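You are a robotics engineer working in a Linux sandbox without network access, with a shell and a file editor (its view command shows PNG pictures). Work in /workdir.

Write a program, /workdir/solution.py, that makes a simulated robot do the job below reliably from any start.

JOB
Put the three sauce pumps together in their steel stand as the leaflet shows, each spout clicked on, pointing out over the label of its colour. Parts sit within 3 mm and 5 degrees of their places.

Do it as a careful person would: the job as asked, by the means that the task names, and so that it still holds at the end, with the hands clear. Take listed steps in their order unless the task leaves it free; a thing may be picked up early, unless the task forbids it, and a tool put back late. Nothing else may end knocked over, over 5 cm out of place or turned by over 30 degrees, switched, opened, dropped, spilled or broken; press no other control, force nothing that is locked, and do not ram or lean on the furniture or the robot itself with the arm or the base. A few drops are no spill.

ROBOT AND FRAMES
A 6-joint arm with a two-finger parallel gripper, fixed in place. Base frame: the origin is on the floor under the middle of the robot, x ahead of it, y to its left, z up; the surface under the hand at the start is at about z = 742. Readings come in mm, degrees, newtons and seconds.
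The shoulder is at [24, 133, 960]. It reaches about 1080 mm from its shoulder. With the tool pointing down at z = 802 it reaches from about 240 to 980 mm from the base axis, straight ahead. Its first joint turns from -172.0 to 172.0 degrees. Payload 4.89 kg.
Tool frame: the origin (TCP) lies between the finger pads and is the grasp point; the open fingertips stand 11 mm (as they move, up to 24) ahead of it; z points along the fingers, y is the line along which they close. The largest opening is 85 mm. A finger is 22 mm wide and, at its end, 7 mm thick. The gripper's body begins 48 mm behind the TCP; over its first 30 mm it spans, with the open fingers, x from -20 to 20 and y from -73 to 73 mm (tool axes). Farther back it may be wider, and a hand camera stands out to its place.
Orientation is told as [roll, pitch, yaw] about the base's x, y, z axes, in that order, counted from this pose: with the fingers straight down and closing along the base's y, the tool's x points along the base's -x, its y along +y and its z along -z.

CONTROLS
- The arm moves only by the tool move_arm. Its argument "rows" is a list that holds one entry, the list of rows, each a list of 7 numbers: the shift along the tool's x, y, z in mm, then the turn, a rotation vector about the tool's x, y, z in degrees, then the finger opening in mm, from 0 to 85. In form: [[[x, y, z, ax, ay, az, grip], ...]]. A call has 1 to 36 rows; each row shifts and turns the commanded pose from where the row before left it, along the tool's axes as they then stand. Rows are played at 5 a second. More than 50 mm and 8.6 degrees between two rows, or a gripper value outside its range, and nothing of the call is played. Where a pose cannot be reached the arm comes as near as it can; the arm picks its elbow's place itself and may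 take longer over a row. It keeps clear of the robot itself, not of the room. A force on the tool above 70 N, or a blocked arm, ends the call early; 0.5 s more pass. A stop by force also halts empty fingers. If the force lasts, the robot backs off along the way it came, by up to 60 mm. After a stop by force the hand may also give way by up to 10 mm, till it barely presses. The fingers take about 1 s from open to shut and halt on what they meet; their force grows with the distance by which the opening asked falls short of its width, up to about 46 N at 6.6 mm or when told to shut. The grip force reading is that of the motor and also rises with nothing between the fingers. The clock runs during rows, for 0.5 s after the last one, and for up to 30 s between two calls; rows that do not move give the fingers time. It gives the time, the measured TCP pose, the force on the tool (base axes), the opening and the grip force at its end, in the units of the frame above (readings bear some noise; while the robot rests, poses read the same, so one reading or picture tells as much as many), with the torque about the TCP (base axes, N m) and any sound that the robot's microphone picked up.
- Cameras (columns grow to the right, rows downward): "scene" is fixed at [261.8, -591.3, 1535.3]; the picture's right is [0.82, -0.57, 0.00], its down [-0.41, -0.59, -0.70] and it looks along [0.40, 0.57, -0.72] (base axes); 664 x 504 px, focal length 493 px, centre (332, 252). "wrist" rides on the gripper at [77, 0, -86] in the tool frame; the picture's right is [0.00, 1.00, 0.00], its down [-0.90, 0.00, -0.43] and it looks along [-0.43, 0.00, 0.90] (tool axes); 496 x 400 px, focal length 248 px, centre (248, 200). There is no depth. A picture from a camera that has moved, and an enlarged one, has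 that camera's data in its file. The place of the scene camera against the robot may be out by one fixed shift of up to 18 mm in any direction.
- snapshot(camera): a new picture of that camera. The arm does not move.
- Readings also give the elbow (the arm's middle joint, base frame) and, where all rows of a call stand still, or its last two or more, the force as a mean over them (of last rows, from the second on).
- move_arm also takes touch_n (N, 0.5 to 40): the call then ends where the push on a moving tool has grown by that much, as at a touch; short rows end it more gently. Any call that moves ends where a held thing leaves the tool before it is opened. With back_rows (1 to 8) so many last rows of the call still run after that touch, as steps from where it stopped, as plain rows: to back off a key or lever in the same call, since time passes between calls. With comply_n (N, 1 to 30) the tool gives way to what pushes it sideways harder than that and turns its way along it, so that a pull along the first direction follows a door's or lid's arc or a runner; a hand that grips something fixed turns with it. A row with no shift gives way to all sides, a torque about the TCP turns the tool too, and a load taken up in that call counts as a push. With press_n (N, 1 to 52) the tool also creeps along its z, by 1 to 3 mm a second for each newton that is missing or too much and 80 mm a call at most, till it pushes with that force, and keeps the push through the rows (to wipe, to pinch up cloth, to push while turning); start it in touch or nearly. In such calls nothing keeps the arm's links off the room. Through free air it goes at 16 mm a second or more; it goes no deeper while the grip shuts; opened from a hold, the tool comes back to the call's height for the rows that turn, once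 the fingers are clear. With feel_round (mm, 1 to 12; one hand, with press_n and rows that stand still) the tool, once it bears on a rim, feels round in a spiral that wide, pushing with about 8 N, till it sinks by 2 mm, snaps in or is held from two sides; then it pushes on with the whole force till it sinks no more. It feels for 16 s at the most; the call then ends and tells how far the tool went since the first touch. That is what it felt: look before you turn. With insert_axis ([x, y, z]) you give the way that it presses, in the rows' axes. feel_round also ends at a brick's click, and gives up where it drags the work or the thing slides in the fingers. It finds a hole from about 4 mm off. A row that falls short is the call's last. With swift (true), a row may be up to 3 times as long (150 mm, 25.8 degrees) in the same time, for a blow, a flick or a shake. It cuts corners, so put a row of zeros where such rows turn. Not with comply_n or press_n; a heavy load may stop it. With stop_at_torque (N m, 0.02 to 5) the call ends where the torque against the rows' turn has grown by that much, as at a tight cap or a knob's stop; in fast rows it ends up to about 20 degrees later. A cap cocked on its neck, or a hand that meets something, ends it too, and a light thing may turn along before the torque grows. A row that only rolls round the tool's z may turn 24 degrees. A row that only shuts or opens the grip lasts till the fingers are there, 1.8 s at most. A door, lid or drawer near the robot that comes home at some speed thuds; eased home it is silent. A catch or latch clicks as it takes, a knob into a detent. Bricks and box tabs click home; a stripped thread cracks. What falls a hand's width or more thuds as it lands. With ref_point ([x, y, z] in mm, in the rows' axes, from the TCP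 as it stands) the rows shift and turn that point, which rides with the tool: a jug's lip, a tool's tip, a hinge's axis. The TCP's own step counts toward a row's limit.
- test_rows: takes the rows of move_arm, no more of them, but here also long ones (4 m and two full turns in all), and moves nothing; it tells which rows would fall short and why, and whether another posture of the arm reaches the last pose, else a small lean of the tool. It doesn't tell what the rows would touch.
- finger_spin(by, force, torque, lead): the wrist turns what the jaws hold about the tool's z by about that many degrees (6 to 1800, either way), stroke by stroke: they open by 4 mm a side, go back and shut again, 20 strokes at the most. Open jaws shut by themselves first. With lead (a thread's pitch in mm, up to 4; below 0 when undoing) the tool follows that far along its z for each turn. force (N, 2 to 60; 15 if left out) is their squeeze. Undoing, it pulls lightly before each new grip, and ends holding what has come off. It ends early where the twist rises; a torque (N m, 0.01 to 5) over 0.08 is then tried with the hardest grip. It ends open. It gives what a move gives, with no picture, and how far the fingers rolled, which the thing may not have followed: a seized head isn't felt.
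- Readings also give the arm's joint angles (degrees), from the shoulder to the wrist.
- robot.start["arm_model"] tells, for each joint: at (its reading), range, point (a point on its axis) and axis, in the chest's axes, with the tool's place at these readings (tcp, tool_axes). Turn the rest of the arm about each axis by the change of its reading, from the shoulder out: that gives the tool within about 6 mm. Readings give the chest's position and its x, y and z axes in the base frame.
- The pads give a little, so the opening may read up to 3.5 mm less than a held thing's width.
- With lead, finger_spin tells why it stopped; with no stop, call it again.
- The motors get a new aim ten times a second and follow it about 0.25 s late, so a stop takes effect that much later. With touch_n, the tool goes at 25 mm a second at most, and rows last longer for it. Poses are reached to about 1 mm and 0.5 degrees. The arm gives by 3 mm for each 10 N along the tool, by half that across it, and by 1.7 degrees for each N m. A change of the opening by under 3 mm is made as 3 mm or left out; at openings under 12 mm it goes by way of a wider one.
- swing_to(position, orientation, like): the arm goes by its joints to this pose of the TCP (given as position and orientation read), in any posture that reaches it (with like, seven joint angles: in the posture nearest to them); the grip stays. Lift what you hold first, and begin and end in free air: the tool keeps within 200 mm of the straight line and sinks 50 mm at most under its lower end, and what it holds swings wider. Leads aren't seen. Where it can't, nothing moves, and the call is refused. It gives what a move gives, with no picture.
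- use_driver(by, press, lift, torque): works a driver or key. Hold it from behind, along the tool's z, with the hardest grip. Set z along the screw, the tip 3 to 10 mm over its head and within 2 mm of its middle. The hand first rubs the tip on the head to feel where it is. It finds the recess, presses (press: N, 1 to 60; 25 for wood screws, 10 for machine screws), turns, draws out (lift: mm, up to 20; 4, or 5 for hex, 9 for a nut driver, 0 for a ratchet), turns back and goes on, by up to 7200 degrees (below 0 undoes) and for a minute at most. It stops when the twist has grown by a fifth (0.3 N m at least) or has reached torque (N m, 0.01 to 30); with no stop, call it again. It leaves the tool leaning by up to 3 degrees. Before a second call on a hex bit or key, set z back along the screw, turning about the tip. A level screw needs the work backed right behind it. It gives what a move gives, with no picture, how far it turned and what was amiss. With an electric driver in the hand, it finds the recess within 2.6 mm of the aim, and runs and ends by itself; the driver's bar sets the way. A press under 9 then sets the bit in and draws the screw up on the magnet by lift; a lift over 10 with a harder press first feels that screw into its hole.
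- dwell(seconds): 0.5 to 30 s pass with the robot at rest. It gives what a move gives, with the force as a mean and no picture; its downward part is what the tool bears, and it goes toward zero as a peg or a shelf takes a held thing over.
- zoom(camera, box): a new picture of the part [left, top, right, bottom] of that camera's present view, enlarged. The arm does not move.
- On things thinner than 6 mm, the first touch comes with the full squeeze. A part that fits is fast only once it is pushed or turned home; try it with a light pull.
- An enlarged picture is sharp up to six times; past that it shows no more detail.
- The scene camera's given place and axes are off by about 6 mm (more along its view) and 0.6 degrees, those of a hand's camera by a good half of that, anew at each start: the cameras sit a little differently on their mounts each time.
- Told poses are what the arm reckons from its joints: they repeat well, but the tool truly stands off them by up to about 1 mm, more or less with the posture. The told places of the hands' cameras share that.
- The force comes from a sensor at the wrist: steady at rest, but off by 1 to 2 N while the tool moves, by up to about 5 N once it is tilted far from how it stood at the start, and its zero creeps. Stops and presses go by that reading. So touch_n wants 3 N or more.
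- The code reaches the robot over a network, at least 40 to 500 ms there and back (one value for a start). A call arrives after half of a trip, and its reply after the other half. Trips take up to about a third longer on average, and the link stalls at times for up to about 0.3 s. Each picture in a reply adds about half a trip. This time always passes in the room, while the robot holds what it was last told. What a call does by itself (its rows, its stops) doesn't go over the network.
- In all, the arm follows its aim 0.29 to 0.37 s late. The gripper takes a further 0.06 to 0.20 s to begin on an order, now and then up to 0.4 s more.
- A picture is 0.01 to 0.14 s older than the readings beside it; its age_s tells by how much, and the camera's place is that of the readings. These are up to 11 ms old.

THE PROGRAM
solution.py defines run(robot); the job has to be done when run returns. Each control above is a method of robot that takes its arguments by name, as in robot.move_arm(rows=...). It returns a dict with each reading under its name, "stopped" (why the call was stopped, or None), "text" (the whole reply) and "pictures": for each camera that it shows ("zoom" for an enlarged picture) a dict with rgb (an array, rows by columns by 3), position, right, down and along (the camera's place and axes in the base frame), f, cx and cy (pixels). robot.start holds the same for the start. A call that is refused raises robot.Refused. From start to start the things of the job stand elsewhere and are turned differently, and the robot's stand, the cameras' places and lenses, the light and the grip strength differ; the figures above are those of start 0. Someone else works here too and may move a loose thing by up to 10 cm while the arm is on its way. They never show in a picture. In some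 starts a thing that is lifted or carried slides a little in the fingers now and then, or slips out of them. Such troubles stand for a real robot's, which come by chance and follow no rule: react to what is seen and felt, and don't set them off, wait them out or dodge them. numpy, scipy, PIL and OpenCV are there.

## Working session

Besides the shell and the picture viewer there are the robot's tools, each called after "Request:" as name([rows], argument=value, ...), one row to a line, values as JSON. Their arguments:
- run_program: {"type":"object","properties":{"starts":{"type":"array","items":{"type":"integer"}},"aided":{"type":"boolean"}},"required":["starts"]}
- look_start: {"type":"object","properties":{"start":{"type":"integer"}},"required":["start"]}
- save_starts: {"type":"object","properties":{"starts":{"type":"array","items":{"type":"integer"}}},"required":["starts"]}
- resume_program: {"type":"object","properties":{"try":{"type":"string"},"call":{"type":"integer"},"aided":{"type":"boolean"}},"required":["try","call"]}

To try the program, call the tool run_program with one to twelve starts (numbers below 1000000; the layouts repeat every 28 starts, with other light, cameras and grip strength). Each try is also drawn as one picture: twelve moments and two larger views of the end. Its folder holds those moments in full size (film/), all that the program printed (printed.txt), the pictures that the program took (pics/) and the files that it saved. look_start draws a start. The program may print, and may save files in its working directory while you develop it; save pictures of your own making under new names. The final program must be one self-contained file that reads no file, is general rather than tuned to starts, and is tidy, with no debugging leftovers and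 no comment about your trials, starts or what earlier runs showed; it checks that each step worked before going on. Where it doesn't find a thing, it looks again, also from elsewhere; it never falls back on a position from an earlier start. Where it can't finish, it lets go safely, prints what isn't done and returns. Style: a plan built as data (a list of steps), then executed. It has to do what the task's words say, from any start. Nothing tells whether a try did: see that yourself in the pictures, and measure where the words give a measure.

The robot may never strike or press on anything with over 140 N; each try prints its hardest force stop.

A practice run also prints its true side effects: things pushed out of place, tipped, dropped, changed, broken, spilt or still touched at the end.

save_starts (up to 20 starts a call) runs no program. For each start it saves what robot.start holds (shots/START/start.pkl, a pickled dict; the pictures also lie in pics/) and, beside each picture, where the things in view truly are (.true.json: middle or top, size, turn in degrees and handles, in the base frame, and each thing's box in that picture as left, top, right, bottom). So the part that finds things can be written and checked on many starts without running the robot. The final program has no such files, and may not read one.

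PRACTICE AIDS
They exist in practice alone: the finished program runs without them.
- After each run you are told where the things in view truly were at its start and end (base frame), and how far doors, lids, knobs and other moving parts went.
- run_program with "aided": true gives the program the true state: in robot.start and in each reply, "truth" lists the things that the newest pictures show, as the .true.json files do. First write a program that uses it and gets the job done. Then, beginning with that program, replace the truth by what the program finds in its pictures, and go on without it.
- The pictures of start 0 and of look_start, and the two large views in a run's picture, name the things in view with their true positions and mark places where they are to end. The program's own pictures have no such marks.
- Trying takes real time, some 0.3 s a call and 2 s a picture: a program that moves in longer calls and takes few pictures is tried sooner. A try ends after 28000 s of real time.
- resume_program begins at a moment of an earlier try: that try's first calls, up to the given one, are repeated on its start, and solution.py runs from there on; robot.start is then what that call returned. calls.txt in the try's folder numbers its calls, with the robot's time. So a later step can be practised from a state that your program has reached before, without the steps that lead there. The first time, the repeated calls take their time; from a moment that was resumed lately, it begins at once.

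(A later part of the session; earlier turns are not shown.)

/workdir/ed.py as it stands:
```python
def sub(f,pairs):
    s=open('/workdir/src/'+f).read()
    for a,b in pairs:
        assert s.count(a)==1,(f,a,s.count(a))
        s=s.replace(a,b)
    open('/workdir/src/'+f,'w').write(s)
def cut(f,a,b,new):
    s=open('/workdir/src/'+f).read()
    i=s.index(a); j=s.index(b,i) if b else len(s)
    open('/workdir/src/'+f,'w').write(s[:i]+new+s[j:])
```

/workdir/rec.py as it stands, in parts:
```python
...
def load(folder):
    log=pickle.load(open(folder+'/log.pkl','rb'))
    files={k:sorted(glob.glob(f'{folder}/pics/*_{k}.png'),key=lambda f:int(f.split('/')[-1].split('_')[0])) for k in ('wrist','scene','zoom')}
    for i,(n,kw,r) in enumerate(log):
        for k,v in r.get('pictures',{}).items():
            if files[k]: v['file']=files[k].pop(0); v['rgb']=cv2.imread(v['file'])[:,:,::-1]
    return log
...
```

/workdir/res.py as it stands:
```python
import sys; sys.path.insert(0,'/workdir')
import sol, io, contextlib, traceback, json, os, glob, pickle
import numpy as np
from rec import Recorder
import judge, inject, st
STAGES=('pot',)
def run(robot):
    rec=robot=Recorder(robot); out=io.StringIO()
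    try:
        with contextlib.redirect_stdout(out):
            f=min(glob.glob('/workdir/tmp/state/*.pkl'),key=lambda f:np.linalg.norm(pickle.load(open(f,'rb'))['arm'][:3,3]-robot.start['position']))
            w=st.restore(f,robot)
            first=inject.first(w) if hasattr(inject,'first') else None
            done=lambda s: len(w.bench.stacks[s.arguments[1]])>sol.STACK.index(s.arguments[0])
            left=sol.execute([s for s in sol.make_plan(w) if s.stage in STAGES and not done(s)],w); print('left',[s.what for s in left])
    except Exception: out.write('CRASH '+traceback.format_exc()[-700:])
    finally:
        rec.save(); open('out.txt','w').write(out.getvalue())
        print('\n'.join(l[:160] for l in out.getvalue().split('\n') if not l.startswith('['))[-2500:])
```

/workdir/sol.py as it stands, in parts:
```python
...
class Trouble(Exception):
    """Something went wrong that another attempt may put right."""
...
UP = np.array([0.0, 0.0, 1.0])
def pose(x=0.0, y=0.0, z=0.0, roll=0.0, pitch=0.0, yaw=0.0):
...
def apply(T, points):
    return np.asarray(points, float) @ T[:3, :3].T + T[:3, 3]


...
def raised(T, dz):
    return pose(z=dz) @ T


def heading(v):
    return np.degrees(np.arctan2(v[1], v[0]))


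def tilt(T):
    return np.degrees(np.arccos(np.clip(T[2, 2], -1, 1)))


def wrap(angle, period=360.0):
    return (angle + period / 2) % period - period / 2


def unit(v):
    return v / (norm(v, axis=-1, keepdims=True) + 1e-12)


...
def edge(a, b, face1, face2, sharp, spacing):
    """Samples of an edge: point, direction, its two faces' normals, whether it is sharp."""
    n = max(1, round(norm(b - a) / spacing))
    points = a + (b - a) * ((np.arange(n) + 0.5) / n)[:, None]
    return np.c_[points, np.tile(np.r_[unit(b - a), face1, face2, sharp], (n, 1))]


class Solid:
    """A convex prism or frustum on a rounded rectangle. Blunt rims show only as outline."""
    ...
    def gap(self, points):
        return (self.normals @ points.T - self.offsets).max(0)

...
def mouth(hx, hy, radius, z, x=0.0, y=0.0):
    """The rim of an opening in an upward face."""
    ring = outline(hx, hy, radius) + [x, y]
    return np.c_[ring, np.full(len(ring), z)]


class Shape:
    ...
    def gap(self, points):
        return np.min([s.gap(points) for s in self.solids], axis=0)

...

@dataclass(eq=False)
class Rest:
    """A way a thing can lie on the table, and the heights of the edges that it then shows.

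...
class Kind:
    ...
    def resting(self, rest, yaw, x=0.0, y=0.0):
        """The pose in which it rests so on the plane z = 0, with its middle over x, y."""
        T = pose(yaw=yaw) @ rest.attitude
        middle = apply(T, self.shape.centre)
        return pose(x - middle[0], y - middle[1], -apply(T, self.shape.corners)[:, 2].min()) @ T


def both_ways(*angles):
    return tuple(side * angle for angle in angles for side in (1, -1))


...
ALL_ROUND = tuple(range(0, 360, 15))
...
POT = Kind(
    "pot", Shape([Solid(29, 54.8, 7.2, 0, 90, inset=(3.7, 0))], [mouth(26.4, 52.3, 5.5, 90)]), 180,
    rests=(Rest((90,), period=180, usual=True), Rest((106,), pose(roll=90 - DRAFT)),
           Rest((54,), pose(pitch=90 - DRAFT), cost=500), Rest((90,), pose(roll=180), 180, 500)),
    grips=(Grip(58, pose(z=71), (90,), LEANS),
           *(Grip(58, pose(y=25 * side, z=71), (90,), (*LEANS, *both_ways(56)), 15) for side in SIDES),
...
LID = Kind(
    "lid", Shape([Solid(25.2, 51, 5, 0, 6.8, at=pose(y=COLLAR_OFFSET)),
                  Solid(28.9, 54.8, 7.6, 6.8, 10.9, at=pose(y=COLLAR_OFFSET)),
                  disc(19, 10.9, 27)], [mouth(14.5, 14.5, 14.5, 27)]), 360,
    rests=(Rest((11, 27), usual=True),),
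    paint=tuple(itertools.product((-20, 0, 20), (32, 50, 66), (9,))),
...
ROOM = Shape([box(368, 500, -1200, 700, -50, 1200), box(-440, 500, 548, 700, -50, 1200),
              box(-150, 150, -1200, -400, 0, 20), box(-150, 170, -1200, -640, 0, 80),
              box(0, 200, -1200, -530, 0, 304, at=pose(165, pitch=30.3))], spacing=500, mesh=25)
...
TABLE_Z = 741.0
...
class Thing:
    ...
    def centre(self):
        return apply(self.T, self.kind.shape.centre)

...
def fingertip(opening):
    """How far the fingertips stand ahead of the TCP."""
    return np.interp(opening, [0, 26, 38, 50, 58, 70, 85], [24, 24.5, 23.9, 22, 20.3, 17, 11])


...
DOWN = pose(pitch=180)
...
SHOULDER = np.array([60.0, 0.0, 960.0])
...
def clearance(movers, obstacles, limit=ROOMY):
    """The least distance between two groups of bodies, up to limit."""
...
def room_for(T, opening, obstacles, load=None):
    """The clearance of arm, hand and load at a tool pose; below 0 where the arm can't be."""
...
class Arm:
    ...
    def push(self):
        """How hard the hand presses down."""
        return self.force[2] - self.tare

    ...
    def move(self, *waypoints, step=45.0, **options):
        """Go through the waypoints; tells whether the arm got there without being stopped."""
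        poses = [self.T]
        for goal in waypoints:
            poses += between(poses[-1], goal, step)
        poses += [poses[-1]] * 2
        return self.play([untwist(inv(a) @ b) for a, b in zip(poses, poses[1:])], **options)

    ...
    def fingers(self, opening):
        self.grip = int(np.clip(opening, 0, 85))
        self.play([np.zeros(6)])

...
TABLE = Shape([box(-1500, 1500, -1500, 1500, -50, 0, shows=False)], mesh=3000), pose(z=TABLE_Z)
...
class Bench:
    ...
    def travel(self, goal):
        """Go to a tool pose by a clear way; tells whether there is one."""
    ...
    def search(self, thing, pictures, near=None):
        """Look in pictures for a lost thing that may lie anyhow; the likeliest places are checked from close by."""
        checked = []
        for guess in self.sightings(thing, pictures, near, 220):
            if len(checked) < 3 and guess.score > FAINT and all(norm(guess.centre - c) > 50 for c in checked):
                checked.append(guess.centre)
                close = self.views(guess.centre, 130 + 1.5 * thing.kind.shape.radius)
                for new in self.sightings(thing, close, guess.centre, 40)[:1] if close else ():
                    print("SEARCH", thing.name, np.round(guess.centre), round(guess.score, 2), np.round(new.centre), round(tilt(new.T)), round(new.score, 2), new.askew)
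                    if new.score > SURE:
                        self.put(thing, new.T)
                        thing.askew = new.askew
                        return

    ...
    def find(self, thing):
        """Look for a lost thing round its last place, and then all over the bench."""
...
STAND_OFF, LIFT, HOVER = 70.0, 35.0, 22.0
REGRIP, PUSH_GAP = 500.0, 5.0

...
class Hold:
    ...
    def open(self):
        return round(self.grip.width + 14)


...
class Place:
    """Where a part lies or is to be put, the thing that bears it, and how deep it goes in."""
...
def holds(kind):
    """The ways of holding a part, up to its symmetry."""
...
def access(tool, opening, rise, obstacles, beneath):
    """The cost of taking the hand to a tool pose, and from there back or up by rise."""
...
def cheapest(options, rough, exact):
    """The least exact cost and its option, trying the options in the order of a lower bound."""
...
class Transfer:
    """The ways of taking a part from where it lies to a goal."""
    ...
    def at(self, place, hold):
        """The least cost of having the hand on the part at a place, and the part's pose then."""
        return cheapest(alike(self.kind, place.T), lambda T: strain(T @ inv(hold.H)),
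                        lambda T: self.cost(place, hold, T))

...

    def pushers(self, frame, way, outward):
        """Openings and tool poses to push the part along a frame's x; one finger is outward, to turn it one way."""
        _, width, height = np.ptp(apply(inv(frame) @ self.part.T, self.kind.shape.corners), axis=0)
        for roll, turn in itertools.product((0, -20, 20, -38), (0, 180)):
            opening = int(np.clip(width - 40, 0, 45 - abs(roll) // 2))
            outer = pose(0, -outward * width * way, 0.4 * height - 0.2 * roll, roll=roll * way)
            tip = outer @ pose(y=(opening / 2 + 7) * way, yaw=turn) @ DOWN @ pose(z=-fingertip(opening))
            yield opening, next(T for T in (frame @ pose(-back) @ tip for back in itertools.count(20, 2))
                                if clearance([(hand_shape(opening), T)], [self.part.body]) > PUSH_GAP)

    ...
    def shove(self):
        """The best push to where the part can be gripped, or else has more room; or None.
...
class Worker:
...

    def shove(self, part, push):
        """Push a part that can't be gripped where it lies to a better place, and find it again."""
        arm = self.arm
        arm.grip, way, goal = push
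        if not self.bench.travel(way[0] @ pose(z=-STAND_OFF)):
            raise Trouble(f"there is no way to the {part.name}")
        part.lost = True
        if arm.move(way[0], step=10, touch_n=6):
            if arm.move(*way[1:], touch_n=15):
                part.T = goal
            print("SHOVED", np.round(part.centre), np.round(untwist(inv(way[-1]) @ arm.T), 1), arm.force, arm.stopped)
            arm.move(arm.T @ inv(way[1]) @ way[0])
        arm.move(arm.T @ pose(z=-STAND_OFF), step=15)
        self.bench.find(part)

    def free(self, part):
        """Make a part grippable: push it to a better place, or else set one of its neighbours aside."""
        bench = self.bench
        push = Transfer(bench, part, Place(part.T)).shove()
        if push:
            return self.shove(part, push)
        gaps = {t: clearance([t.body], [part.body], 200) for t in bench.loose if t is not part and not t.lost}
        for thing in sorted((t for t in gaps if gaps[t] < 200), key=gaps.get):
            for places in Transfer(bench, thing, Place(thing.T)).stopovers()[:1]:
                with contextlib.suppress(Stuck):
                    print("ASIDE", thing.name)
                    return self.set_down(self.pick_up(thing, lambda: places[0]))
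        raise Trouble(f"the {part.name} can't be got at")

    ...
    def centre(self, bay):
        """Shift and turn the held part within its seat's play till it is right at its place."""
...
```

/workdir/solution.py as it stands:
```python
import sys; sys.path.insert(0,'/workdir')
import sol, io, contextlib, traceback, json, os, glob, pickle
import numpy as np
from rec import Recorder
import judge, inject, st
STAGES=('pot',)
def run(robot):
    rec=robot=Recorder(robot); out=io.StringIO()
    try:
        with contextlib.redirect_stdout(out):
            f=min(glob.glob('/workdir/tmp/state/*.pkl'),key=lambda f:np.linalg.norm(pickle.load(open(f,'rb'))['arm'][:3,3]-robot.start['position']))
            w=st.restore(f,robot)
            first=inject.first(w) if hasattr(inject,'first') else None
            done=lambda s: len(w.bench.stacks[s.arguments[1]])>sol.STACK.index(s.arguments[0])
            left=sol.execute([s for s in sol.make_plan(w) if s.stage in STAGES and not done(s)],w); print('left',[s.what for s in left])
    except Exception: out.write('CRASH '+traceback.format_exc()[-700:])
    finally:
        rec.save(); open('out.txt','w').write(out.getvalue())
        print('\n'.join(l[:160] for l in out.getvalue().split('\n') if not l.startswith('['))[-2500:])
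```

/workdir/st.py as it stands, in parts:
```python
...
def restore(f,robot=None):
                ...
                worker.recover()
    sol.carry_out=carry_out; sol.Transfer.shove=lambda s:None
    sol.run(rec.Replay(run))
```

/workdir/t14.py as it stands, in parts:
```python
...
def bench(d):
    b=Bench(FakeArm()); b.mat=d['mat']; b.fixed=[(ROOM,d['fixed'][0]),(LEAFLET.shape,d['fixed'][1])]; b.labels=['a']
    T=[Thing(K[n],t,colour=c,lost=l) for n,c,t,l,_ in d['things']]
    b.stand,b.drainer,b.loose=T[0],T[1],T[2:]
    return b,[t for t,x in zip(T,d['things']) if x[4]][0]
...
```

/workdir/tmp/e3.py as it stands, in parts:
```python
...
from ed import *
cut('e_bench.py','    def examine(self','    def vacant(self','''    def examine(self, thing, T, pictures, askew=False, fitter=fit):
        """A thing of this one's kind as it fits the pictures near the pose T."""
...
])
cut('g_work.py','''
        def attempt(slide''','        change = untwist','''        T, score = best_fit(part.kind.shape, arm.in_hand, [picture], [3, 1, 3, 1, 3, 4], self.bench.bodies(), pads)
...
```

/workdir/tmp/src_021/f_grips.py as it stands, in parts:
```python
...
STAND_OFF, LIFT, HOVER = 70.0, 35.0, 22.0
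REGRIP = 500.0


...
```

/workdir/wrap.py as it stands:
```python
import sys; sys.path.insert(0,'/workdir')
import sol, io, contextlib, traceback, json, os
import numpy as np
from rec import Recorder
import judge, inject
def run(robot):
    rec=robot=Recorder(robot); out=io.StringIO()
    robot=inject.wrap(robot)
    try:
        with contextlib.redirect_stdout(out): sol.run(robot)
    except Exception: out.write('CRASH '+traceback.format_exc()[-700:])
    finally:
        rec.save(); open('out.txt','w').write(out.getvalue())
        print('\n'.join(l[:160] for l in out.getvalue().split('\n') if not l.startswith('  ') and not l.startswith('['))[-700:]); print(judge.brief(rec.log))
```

```bash
cd /workdir && cat > t19.py <<'E'
import pickle,sys,numpy as np
from sol import *
np.set_printoptions(suppress=True,precision=1,linewidth=180)
for a in sys.argv[1:]:
    run,stf=a.split(':')
    mat=pickle.load(open(f'tmp/state/{stf}.pkl','rb'))['mat']
    log=pickle.load(open(f'runs/{run}/log.pkl','rb')); last=None; print(run)
    for i,(n,kw,r) in enumerate(log):
        if 'press_n' in kw or kw.get('touch_n')==15 and len(kw['rows'][0])>7: print('    call',i,'turn',round(-np.array(kw['rows'][0])[:,5].sum()),'to',r['position'],r['ft_force'],r['wrist_torque'])
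        for t in r.get('truth') or []:
            if t['name']=='sauce pot' and t['centre'][2]<775:
                yaw=t['yaw']; key=(tuple(np.round(t['centre'])),round(yaw))
                if key!=last:
                    last=key; T=POT.resting(POT.rests[2],yaw%180,*t['centre'][:2]); P=apply(inv(mat)@pose(z=741)@T,POT.shape.corners); P=P[P[:,2]<3]
                    print(i,np.array(t['centre']),yaw%180,'foot y from',round(P[:,1].min()),'to',round(P[:,1].max()))
E
python t19.py 023_start13:s13 026_start23:s23 | head -70
```

```text
023_start13
0 [694. 443. 767.] 113.0 foot y from 420 to 543
    call 3 turn 60 to [693.0, 384.6, 814.4] [0.2, 3.6, 11.8] [0.17, 0.06, 0.0]
3 [694. 416. 767.] 125.0 foot y from 388 to 521
4 [693. 416. 767.] 125.0 foot y from 388 to 521
5 [691. 416. 767.] 125.0 foot y from 388 to 521
    call 20 turn 60 to [692.6, 416.2, 815.6] [1.4, -1.3, 11.7] [0.09, -0.21, -0.09]
20 [689. 420. 767.] 129.0 foot y from 391 to 526
21 [687. 420. 767.] 129.0 foot y from 391 to 526
22 [686. 420. 767.] 130.0 foot y from 391 to 526
    call 37 turn 60 to [687.2, 420.2, 815.6] [2.4, -1.8, 11.8] [0.04, -0.19, -0.12]
37 [683. 420. 767.] 134.0 foot y from 390 to 527
38 [682. 421. 767.] 134.0 foot y from 391 to 528
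39 [679. 421. 767.] 134.0 foot y from 391 to 528
53 [678. 421. 767.] 134.0 foot y from 391 to 528
    call 54 turn 60 to [680.2, 420.0, 815.4] [3.2, -1.8, 10.9] [0.08, -0.25, -0.12]
54 [675. 419. 767.] 137.0 foot y from 389 to 526
55 [672. 420. 767.] 137.0 foot y from 390 to 527
56 [670. 420. 767.] 137.0 foot y from 390 to 527
    call 71 turn 30 to [671.4, 422.2, 817.4] [1.5, 6.5, 11.2] [0.29, 0.22, -0.17]
71 [666. 418. 767.] 141.0 foot y from 388 to 525
    call 88 turn 30 to [666.3, 420.7, 817.0] [0.8, 5.1, 12.0] [0.29, 0.2, -0.15]
88 [662. 418. 767.] 145.0 foot y from 388 to 525
90 [661. 418. 767.] 145.0 foot y from 388 to 525
    call 105 turn 30 to [662.6, 420.6, 817.1] [1.3, 6.6, 12.8] [0.25, 0.31, -0.18]
105 [657. 417. 767.] 149.0 foot y from 388 to 523
106 [657. 417. 767.] 150.0 foot y from 388 to 523
    call 122 turn 30 to [658.3, 419.4, 817.4] [0.1, 6.6, 11.4] [0.22, 0.25, -0.18]
122 [652. 416. 767.] 156.0 foot y from 389 to 520
    call 139 turn 30 to [651.9, 418.6, 817.0] [-0.7, 5.0, 10.9] [0.19, 0.25, -0.15]
139 [646. 413. 767.] 162.0 foot y from 388 to 514
140 [646. 413. 767.] 163.0 foot y from 388 to 514
159 [645. 414. 768.] 146.0 foot y from 384 to 520
161 [628. 421. 767.] 156.0 foot y from 394 to 525
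    call 176 turn 30 to [628.8, 422.5, 817.4] [0.2, 4.2, 11.5] [0.18, 0.25, -0.16]
176 [624. 414. 767.] 160.0 foot y from 388 to 516
177 [623. 414. 767.] 160.0 foot y from 388 to 516
    call 193 turn 30 to [623.3, 416.1, 817.3] [-0.1, 4.8, 11.8] [0.22, 0.3, -0.16]
193 [618. 411. 767.] 167.0 foot y from 389 to 510
194 [617. 411. 767.] 167.0 foot y from 389 to 510
213 [617. 411. 768.] 170.0 foot y from 390 to 508
026_start23
0 [802. 398. 767.] 93.0 foot y from 391 to 487
    call 3 turn 59 to [704.9, 415.0, 783.3] [0.6, 0.1, 0.5] [-0.03, 0.06, 0.02]
3 [618. 410. 767.] 111.0 foot y from 390 to 512
    call 20 turn -51 to [781.4, 394.3, 786.7] [-0.4, 0.7, -0.1] [-0.09, -0.05, -0.01]
20 [841. 368. 767.] 58.0 foot y from 344 to 475
    call 37 turn 99 to [661.6, 405.2, 783.1] [0.7, -0.1, 0.8] [-0.01, 0.04, 0.02]
37 [573. 406. 767.] 105.0 foot y from 390 to 504
    call 54 turn -51 to [733.0, 376.0, 788.6] [-0.2, 0.4, 0.0] [-0.07, -0.02, -0.01]
54 [813. 388. 767.] 75.0 foot y from 373 to 486
    call 71 turn 84 to [669.6, 410.6, 786.7] [-0.4, 0.5, -0.2] [-0.08, -0.04, 0.0]
71 [578. 411. 767.] 114.0 foot y from 390 to 514
    call 88 turn 39 to [521.8, 448.3, 793.6] [-0.6, 2.7, 0.3] [-0.11, 0.04, -0.06]
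88 [576. 413. 768.] 117.0 foot y from 390 to 517
89 [576. 413. 767.] 117.0 foot y from 390 to 517
    call 105 turn 39 to [519.9, 446.7, 793.4] [-1.1, 3.2, 1.4] [-0.06, 0.08, -0.06]
105 [576. 414. 767.] 119.0 foot y from 390 to 519
    call 122 turn 39 to [519.3, 445.1, 792.5] [0.2, 0.9, -0.4] [-0.07, 0.01, 0.0]
122 [577. 416. 767.] 125.0 foot y from 390 to 523
    call 139 turn 40 to [518.1, 434.7, 792.7] [-0.3, 1.5, 0.2] [-0.14, 0.0, 0.0]
139 [581. 418. 768.] 134.0 foot y from 390 to 527
140 [581. 418. 767.] 134.0 foot y from 390 to 527
    call 156 turn 29 to [643.0, 358.6, 791.2] [0.6, 0.6, 0.8] [-0.11, 0.07, 0.03]
156 [704. 405. 767.] 0.0 foot y from 392 to 498
176 [704. 406. 768.] 177.0 foot y from 393 to 501
179 [835. 192. 768.] 37.0 foot y from 165 to 302
196 [835. 192. 768.] 39.0 foot y from 165 to 302
```

```bash
cd /workdir && cat > t20.py <<'E'
import pickle,sys,glob,numpy as np
np.set_printoptions(suppress=True,precision=1,linewidth=180)
for f in sys.argv[1:]:
    try: log=pickle.load(open(f+'/log.pkl','rb'))
    except Exception: continue
    for i,(n,kw,r) in enumerate(log):
        if 'left the tool' in str(r.get('stopped')) and i>3:
            print(f,i,r['stopped'][:18],'rows',len(kw['rows'][0]),'tcp',log[i-2][2].get('position'),log[i-1][2].get('position'),r['position'],r['orientation'],'op',log[i-1][2].get('opening'),r['opening'],[l for l in r['text'].split('\n') if l.startswith('heard')])
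            ref={(t['name'],tuple(np.round(np.array(t['centre'])/6))) for j in range(max(0,i-40),i-1) for t in log[j][2].get('truth') or []}
            seen=set()
            for j in range(i,min(i+8,len(log))):
                for t in log[j][2].get('truth') or []:
                    k=(t['name'],tuple(np.round(np.array(t['centre'])/6)))
                    if k not in ref and k not in seen: seen.add(k); print('      ',j,t['name'],t['centre'],t['yaw'],t['tilt'])
E
python t20.py runs/01[89]* runs/02[0-7]* | cut -c1-230
```

```text
runs/018_start16 134 stopped in row 4:  rows 10 tcp [683.8, -122.0, 861.4] [683.6, -121.8, 896.3] [666.2, -90.6, 1001.4] [0.0, -0.4, -26.7] op 34.8 0.0 []
runs/019_start18 88 stopped in row 5:  rows 18 tcp [643.0, -506.8, 825.1] [642.7, -506.5, 860.1] [608.8, -516.3, 956.8] [0.4, 0.4, -116.0] op 57.2 52.6 []
       88 sauce pot [645.0, -539.0, 787.0] 129.0 0
runs/020_start21 47 stopped in row 4:  rows 16 tcp [895.8, 266.4, 825.5] [896.2, 266.3, 859.8] [860.6, 230.5, 957.9] [0.3, 1.7, -1.7] op 57.5 53.7 []
       47 sauce pot [903.0, 265.0, 786.0] -101.0 1
runs/020_start21 129 stopped in row 11: rows 29 tcp [515.8, 271.4, 778.7] [515.5, 271.2, 813.5] [557.8, 137.0, 928.6] [-0.3, -0.1, -57.4] op 38.1 0.0 ['heard: thud']
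       129 pump lid [523.0, 192.0, 754.0] 51.0 1
runs/021_start13 48 stopped in row 5:  rows 21 tcp [730.1, 349.0, 825.3] [729.9, 349.0, 859.6] [706.0, 313.8, 957.4] [0.1, -0.2, 15.4] op 57.7 53.2 []
       48 sauce pot [693.0, 443.0, 768.0] 113.0 88
runs/021_start23 64 stopped in row 4:  rows 13 tcp [797.9, 338.2, 826.2] [798.0, 338.4, 860.7] [745.7, 222.0, 898.6] [0.2, 0.1, -7.5] op 57.5 53.2 []
       64 sauce pot [802.0, 398.0, 767.0] -87.0 88
runs/021_start6 103 stopped in row 5:  rows 17 tcp [561.5, 244.3, 778.8] [561.4, 244.2, 813.2] [558.7, 202.5, 898.9] [0.5, 0.6, -43.7] op 38.1 0.0 ['heard: thud']
       103 pump lid [563.0, 223.0, 755.0] -68.0 0
runs/021_start6 277 stopped in row 6:  rows 36 tcp [530.6, -214.9, 770.4] [530.4, -214.7, 805.2] [534.0, -205.4, 971.9] [0.6, 0.5, 108.5] op 32.0 0.0 []
       277 red spout [432.0, -61.0, 769.0] 47.0 14
       278 red spout [437.0, -65.0, 754.0] 70.0 0
runs/023_start13 4 stopped in row 3:  rows 3 tcp [693.5, 444.4, 818.2] [693.0, 384.6, 814.4] [693.1, 383.3, 814.4] [-0.3, -0.4, 89.6] op 42.7 45.1 []
       4 sauce pot [693.0, 416.0, 767.0] 125.0 88
       5 sauce pot [691.0, 416.0, 767.0] 125.0 88
runs/023_start13 161 stopped in row 5:  rows 22 tcp [581.9, 376.3, 777.6] [582.0, 376.6, 812.8] [579.8, 368.7, 967.6] [1.1, -42.0, -14.7] op 2.8 0.0 []
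       161 sauce pot [628.0, 421.0, 767.0] 156.0 88
runs/026_start23 178 stopped in row 10: rows 26 tcp [655.2, 352.4, 778.8] [655.2, 352.2, 813.6] [666.6, 221.1, 938.6] [1.4, -12.9, 26.6] op 2.7 0.0 ['heard: thud']
       178 sauce pot [837.0, 203.0, 779.0] 141.0 90
       179 sauce pot [835.0, 192.0, 768.0] -143.0 88
```

```bash
cd /workdir && python - <<'E'
from ed import *
cut('f_grips.py','\n    def pushers(self',None,'''
    def taking(self, T):
        """The least cost of gripping the part, if it lay at T."""
        return cheapest(holds(self.kind), lambda h: h.cost, lambda h: h.cost + self.at(Place(T), h)[0])[0]


# ---------------------------------------------------------------- pushing

FINGER, STRIDE = 13.0, 15.0
KERB = Solid(165, 390, 15, -50, 50)


def give_way(T, half, point, force, normal, depth):
    """The level pose of a box on its corners after a force at a point has moved that by depth along normal."""
    lever = point - T[:3, 3]
    spin = np.cross(lever, force)[2] / (half @ half)
    amount = depth / max(normal @ (force + spin * np.cross(UP, lever)), 0.3)
    return pose(*amount * force) @ T @ pose(yaw=np.degrees(amount * spin))


def pushed(T, half, finger, way, mat):
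    """The poses of a box after each stride of a finger; it slides along the walls and the mat's edge."""
    for step in itertools.count(1):
        finger = finger + way * STRIDE / 5
        for _ in range(3):
            touch = apply(T, np.clip(apply(inv(T), finger), -half, half))
            normal, depth = unit(touch - finger), FINGER - norm(touch - finger)
            slant = np.clip(wrap(heading(way) - heading(normal)), -28, 28)
            T = give_way(T, half, touch, apply(pose(yaw=slant), normal), normal, max(depth, 0))
            corners = apply(T, mouth(half[0] - 2, half[1] - 2, 0, 0))
            for fence in (KERB, *ROOM.solids[:2]):
                gaps = fence.normals @ apply(inv(mat), corners).T - fence.offsets
                for k in np.flatnonzero(abs(gaps.max(0) + 2.5) < 2.5):
                    normal = mat[:3, :3] @ fence.normals[gaps[:, k].argmax()]
                    T = give_way(T, half, corners[k], normal, normal, -gaps[:, k].max())
        if step % 5 == 0:
            yield T


def plan_push(bench, part):
    """The push with the shut fingers that does most to make a part grippable, or None.

    Gives the tool's first and last pose, and the pose that the part is to have then.
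    """
    transfer, shape, bodies = Transfer(bench, part, Place(part.T)), part.kind.shape, bench.bodies(part)
    frame = pose(*part.centre[:2], TABLE_Z, yaw=heading(part.T[:, np.argmin(abs(part.T[2, :3]))]))
    inner, home = inv(frame) @ part.T, apply(bench.mat, [-120, 0, 0])
    size = np.ptp(apply(inner, shape.corners), axis=0)
    half, tight = size * [0.5, 0.5, 0], clearance([part.body], bodies[1:], 6) - 2
    turns = [yaw for yaw in ALL_ROUND if transfer.taking(frame @ pose(yaw=yaw) @ inner) < np.inf]

    def way_to_go(T):
        turn = heading((inv(frame) @ T)[:, 0])
        return min((abs(wrap(turn - yaw)) for yaw in turns), default=180) + 0.12 * norm(T[:3, 3] - home)

    pushes = []
    for side, offset, slant in itertools.product((0, 90, 180, 270), (0, 0.8, -0.8), (0, 25, -25)):
        depth, width = np.roll(half[:2], side // 90)
        finger = frame @ pose(yaw=side) @ pose(-depth - FINGER - 6, offset * width, yaw=slant)
        for k, T in zip(range(1, 14), pushed(frame, half, finger[:3, 3], finger[:3, 0], bench.mat)):
            jammed = shape.gap(apply(inv(T @ inner), [apply(finger, [k * STRIDE, 0, 10])]))[0] < FINGER - 5
            if jammed or clearance([(shape, T @ inner)], bodies[1:]) < tight:
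                break
            pushes += [(finger, k, T)] * (k % 2 and k > 1)

    def stroke(finger, strides, T):
        tip = raised(finger, 0.35 * size[2])
        tools = (tip @ pose(yaw=yaw) @ pose(pitch=lean) @ DOWN @ pose(z=-fingertip(0))
                 for yaw in range(0, 360, 45) for lean in (0, *both_ways(18, 36)))
        for tool in sorted(tools, key=strain):
            poses = [pose(*k * STRIDE * finger[:3, 0]) @ tool for k in range(strides, 0, -2)]
            if (access(tool, 0, LIFT, bodies, [TABLE, part.body]) < np.inf
                    and all(room_for(A, 0, bodies) > 2 for A in [*poses, poses[0] @ pose(z=-STAND_OFF)])):
                return tool, poses[0], T @ inner
        return None

    def cost(push):
        taking, left = transfer.taking(push[2] @ inner), way_to_go(push[2])
        return push[1] + min(taking, REGRIP + 3 * left if left < way_to_go(frame) - 6 else np.inf)

    costs = [cost(push) for push in pushes]
    return next(filter(None, (stroke(*pushes[k]) for k in np.argsort(costs) if costs[k] < np.inf)), None)
''')
cut('f_grips.py','REGRIP, PUSH_GAP','\n\n@dataclass','REGRIP = 500.0\n')
cut('g_work.py','    def shove(self, part, push):','    def free(self','''    def shove(self, part, first, last, goal):
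        """Push a part over the table with the shut fingers, and find it again."""
        arm = self.arm
        arm.fingers(0)
        if not self.bench.travel(first @ pose(z=-STAND_OFF)):
            raise Trouble(f"there is no way to the {part.name}")
        part.lost = True
        if arm.move(first, step=10, touch_n=6):
            if arm.move(last, step=10, touch_n=10):
                part.T = goal
            print("SHOVED", np.round(apply(goal, part.kind.shape.centre)), round(heading(goal[:, 2])), np.round(norm((last - arm.T)[:3, 3])))
            arm.move(pose(*6 * unit((first - last)[:3, 3])) @ arm.T)
        arm.move(arm.T @ pose(z=-STAND_OFF), step=15)
        arm.fingers(60)
        self.bench.find(part)

''')
sub('g_work.py',[('''        push = Transfer(bench, part, Place(part.T)).shove()
        if push:
            return self.shove(part, push)
''','''        push = part.kind in (POT, LID) and plan_push(bench, part)
        if push:
            return self.shove(part, *push)
''')])
sub('e_bench.py',[('new.score, 2), new.askew)','new.score, 2), new.askew, round(heading(new.T[:, 2])))')])
E
sh build.sh; sed -i 's/sol.Transfer.shove=lambda s:None/sol.Worker.free=lambda s,p:(_ for _ in ()).throw(sol.Trouble("no way to grip"))/' st.py
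cat > t18.py <<'E'
import sys,st,time
from sol import *
np.set_printoptions(suppress=True,precision=0,linewidth=180)
rng=np.random.default_rng(int(sys.argv[2]))
w=st.restore(sys.argv[1]); b=w.bench
part=[t for t in b.loose if t.kind is POT and tilt(t.T)>45][0]
n=0
def desc(T): return '%s %d'%(apply(inv(b.mat)@T,POT.shape.centre)[:2],heading(T[:,2]))
while n<int(sys.argv[3]):
    if n:
        x,y,yaw=rng.uniform(-150,310),rng.uniform(330,505),rng.uniform(0,360)
        part.T=b.mat@POT.resting(POT.rests[2],yaw,x,y)
        if clearance([part.body],b.bodies(part))<0: continue
    t=time.time(); res=desc(part.T); k=0
    while Transfer(b,part,Place(part.T)).taking(part.T)==np.inf:
        p=plan_push(b,part); k+=1
        if not p or k>6: res+=' NONE'; break
        part.T=p[2]; res+=' |%d/%d| '%(norm((p[1]-p[0])[:3,3]),tilt(p[0]@DOWN))+desc(part.T)
    if k: n+=1; print(res,'%.0f s'%(time.time()-t),flush=True)
E
timeout 500 python t18.py tmp/state/s23.pkl 1 10 > tmp/a.txt 2>&1 & timeout 500 python t18.py tmp/state/s13.pkl 2 10 > tmp/b.txt 2>&1; wait; cat tmp/a.txt tmp/b.txt
```

```text
[178. 439.] 92 |195/18| [308. 477.] 159 |44/18| [333. 484.] -170 13 s
[  2. 468.] 108 |105/18| [-41. 485.] 164 |44/0| [ -3. 490.] 172 15 s
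[207. 437.] -29 |134/0| [119. 493.] -77 5 s
[212. 364.] -71 |45/0| [227. 346.] -87 9 s
[181. 476.] 101 |195/18| [309. 484.] 161 |44/18| [312. 508.] -165 15 s
[-37. 464.] 76 |135/36| [-77. 568.] 146 |45/36| [-68. 596.] 174 NONE 28 s
[232. 341.] -62 |75/0| [217. 369.] -89 8 s
[184. 444.] 155 |75/0| [211. 477.] -178 10 s
[249. 441.] -68 |45/36| [235. 477.] -68 8 s
[  7. 425.] 70 |165/36| [ 63. 491.] 6 |75/18| [ 64. 547.] -49 11 s
[ 74. 480.] 113 |194/0| [162. 487.] 168 8 s
[-64. 340.] 99 |74/0| [-11. 321.] 141 7 s
[152. 428.] 54 |194/0| [ 56. 341.] -4 |75/0| [ 53. 323.] -51 10 s
[ 49. 447.] 152 |44/0| [ 75. 433.] 166 10 s
[ 30. 363.] 124 |75/0| [-19. 329.] 147 9 s
[169. 349.] 37 |135/0| [114. 333.] 88 |105/0| [ 99. 330.] 144 7 s
[241. 443.] 146 |44/0| [254. 424.] 162 8 s
[232. 417.] -110 |45/0| [242. 445.] -96 9 s
[  6. 421.] 77 |135/0| [-30. 352.] 17 6 s
[202. 401.] 70 |105/0| [175. 325.] 106 |105/0| [ 97. 296.] 140 8 s
```

```bash
cd /workdir && python - <<'E'
from ed import *
sub('f_grips.py',[
('''            jammed = shape.gap(apply(inv(T @ inner), [apply(finger, [k * STRIDE, 0, 10])]))[0] < FINGER - 5
            if jammed or clearance([(shape, T @ inner)], bodies[1:]) < tight:
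''','''            there = [(shape, T @ inner)]
            if clearance(there, bodies[1:]) < tight or clearance(there, bodies[:1]) < -3:
'''),
('''    def way_to_go(T):
        turn = heading((inv(frame) @ T)[:, 0])
        return min((abs(wrap(turn - yaw)) for yaw in turns), default=180) + 0.12 * norm(T[:3, 3] - home)
''','''    def remoteness(T):
        return 0.08 * norm(T[:3, 3] - home) + 0.3 * max(0, norm(T[:2, 3] - SHOULDER[:2]) - 780)

    def way_to_go(T):
        turn = heading((inv(frame) @ T)[:, 0])
        return min((abs(wrap(turn - yaw)) for yaw in turns), default=180) + remoteness(T)
'''),
('''        return push[1] + min(taking, REGRIP''','''        return push[1] + min(taking + 2 * remoteness(push[2]), REGRIP''')])
E
sh build.sh; timeout 500 python t18.py tmp/state/s23.pkl 1 8 > tmp/a.txt 2>&1 & timeout 500 python t18.py tmp/state/s13.pkl 2 8 > tmp/b.txt 2>&1; wait; cat tmp/a.txt tmp/b.txt; sed -i 's/\[-2500:\]/[-1800:]/; s/if not l.startswith(.\[.)/if not l.startswith(("[","  "))/' res.py; cp res.py solution.py
```

```text
[178. 439.] 92 |194/18| [ 33. 458.] 132 |75/18| [ 72. 450.] 169 13 s
[  2. 468.] 108 |105/18| [-41. 485.] 164 |45/0| [-22. 472.] -179 14 s
[207. 437.] -29 |134/0| [119. 493.] -77 6 s
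[212. 364.] -71 |194/0| [ 76. 480.] -51 10 s
[181. 476.] 101 |134/0| [243. 479.] 141 |135/36| [147. 495.] 179 14 s
[-37. 464.] 76 |105/18| [-30. 479.] 34 |105/18| [-64. 444.] 0 8 s
[232. 341.] -62 |75/0| [217. 369.] -89 8 s
[184. 444.] 155 |195/18| [  7. 495.] -179 10 s
[ 74. 480.] 113 |194/0| [162. 487.] 168 7 s
[-64. 340.] 99 |74/0| [-11. 321.] 141 8 s
[152. 428.] 54 |194/0| [ 56. 341.] -4 |75/0| [ 43. 290.] -47 11 s
[ 49. 447.] 152 |45/0| [ 65. 432.] 167 11 s
[ 30. 363.] 124 |75/0| [-19. 329.] 147 10 s
[169. 349.] 37 |135/0| [114. 333.] 88 |195/0| [113. 144.] 91 8 s
[241. 443.] 146 |44/0| [254. 424.] 162 8 s
[232. 417.] -110 |195/0| [ 88. 492.] -174 9 s
```

Request:
resume_program(try="021_start23", call=76, aided=true)

```text
start 23: the program ran to its end; ended at 391 s after 53 calls; force stops 0; side effects: none; picture: runs/028_start23/film.png
truly, at the start (base frame, mm): sauce pump stand middle [607.0, -105.0, 766.0], turned 72.0 degrees; sauce pot middle [718.0, 112.0, 786.0], turned -94.0 degrees; pump lid middle [466.0, 108.0, 755.0], turned -75.0 degrees; pump barrel middle [519.0, -317.0, 796.0], turned 153.0 degrees; pump plunger middle [616.0, -402.0, 798.0], turned -92.0 degrees; sauce pot middle [778.0, 229.0, 786.0], turned -59.0 degrees; pump lid middle [508.0, 208.0, 755.0], turned -77.0 degrees; pump barrel middle [752.0, -92.0, 796.0], turned -141.0 degrees; pump plunger middle [678.0, -404.0, 798.0], turned -92.0 degrees; sauce pot middle [796.0, 338.0, 786.0], turned -93.0 degrees; pump lid middle [452.0, 365.0, 754.0], turned -59.0 degrees; pump barrel middle [393.0, -185.0, 794.0], turned -13.0 degrees; pump plunger middle [739.0, -407.0, 798.0], turned -92.0 degrees; red spout middle [538.0, -399.0, 755.0], turned -176.0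 degrees; yellow spout middle [371.0, -366.0, 754.0], turned -48.0 degrees; brown spout middle [422.0, -8.0, 754.0], turned -26.0 degrees
truly, at the end (base frame, mm): sauce pump stand middle [607.0, -105.0, 766.0], turned 72.0 degrees; sauce pot middle [580.0, -186.0, 794.0], turned -108.0 degrees; pump lid middle [466.0, 108.0, 755.0], turned -75.0 degrees; pump barrel middle [519.0, -317.0, 796.0], turned 153.0 degrees; pump plunger middle [616.0, -402.0, 798.0], turned -92.0 degrees; sauce pot middle [606.0, -104.0, 794.0], turned -108.0 degrees; pump lid middle [508.0, 208.0, 755.0], turned -77.0 degrees; pump barrel middle [752.0, -92.0, 796.0], turned -141.0 degrees; pump plunger middle [678.0, -404.0, 798.0], turned -92.0 degrees; sauce pot middle [634.0, -23.0, 794.0], turned 72.0 degrees; pump lid middle [452.0, 365.0, 754.0], turned -59.0 degrees; pump barrel middle [393.0, -185.0, 794.0], turned -13.0 degrees; pump plunger middle [739.0, -407.0, 798.0], turned -92.0 degrees; red spout middle [538.0, -399.0, 755.0], turned -176.0 degrees; yellow spout middle [371.0, -366.0, 754.0], turned -48.0 degrees; brown spout middle [422.0, -8.0, 754.0], turned -26.0 degrees
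SHOVED [657. 419. 768.] 133 1.0
SEARCH pot [652. 417. 768.] 0.75 [652. 416. 768.] 88 0.71 False 122
SHOVED [701. 408. 768.] 174 1.0
SEARCH pot [688. 405. 768.] 0.73 [688. 404. 768.] 87 0.69 False 178
left []
```

Request:
resume_program(try="021_start13", call=60, aided=true)

```text
start 13: the program ran to its end; ended at 404 s after 66 calls; force stops 0; side effects: none; picture: runs/029_start13/film.png
truly, at the start (base frame, mm): sauce pump stand middle [441.0, -86.0, 766.0], turned -176.0 degrees; sauce pot middle [693.0, -63.0, 786.0], turned 172.0 degrees; pump lid middle [570.0, 127.0, 755.0], turned 110.0 degrees; pump barrel middle [650.0, -213.0, 796.0], turned -149.0 degrees; pump plunger middle [598.0, -401.0, 798.0], turned -89.0 degrees; sauce pot middle [744.0, 229.0, 786.0], turned -119.0 degrees; pump lid middle [358.0, 127.0, 753.0], turned 75.0 degrees; pump barrel middle [568.0, -253.0, 796.0], turned -74.0 degrees; pump plunger middle [660.0, -399.0, 798.0], turned -89.0 degrees; sauce pot middle [729.0, 349.0, 786.0], turned 114.0 degrees; pump lid middle [421.0, 251.0, 754.0], turned -107.0 degrees; pump barrel middle [621.0, 7.0, 796.0], turned 174.0 degrees; pump plunger middle [722.0, -398.0, 798.0], turned -89.0 degrees; red spout middle [509.0, -348.0, 755.0], turned -97.0 degrees; yellow spout middle [468.0, -415.0, 755.0], turned -91.0 degrees; brown spout middle [492.0, -227.0, 755.0], turned -30.0 degrees
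truly, at the end (base frame, mm): sauce pump stand middle [441.0, -86.0, 766.0], turned -176.0 degrees; sauce pot middle [355.0, -91.0, 793.0], turned -177.0 degrees; pump lid middle [570.0, 127.0, 755.0], turned 110.0 degrees; pump barrel middle [650.0, -213.0, 796.0], turned -149.0 degrees; pump plunger middle [598.0, -401.0, 798.0], turned -89.0 degrees; sauce pot middle [526.0, -79.0, 794.0], turned -176.0 degrees; pump lid middle [358.0, 127.0, 753.0], turned 75.0 degrees; pump barrel middle [568.0, -253.0, 796.0], turned -74.0 degrees; pump plunger middle [660.0, -399.0, 798.0], turned -89.0 degrees; sauce pot middle [441.0, -85.0, 794.0], turned -176.0 degrees; pump lid middle [421.0, 251.0, 754.0], turned -107.0 degrees; pump barrel middle [621.0, 7.0, 796.0], turned 174.0 degrees; pump plunger middle [722.0, -398.0, 798.0], turned -89.0 degrees; red spout middle [509.0, -348.0, 755.0], turned -97.0 degrees; yellow spout middle [468.0, -415.0, 755.0], turned -91.0 degrees; brown spout middle [492.0, -227.0, 755.0], turned -30.0 degrees
SHOVED [781. 450. 767.] 169 1.0
SEARCH pot [806. 446. 768.] 0.65 [807. 446. 768.] 88 0.72 False 167
SHOVED [743. 456. 768.] 177 1.0
SEARCH pot [745. 448. 768.] 0.62 [744. 448. 768.] 87 0.69 False 169
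left []
```

```bash
cd /workdir && cp wrap.py solution.py && cp -r src tmp/src_030
```

```text
(no output)
```

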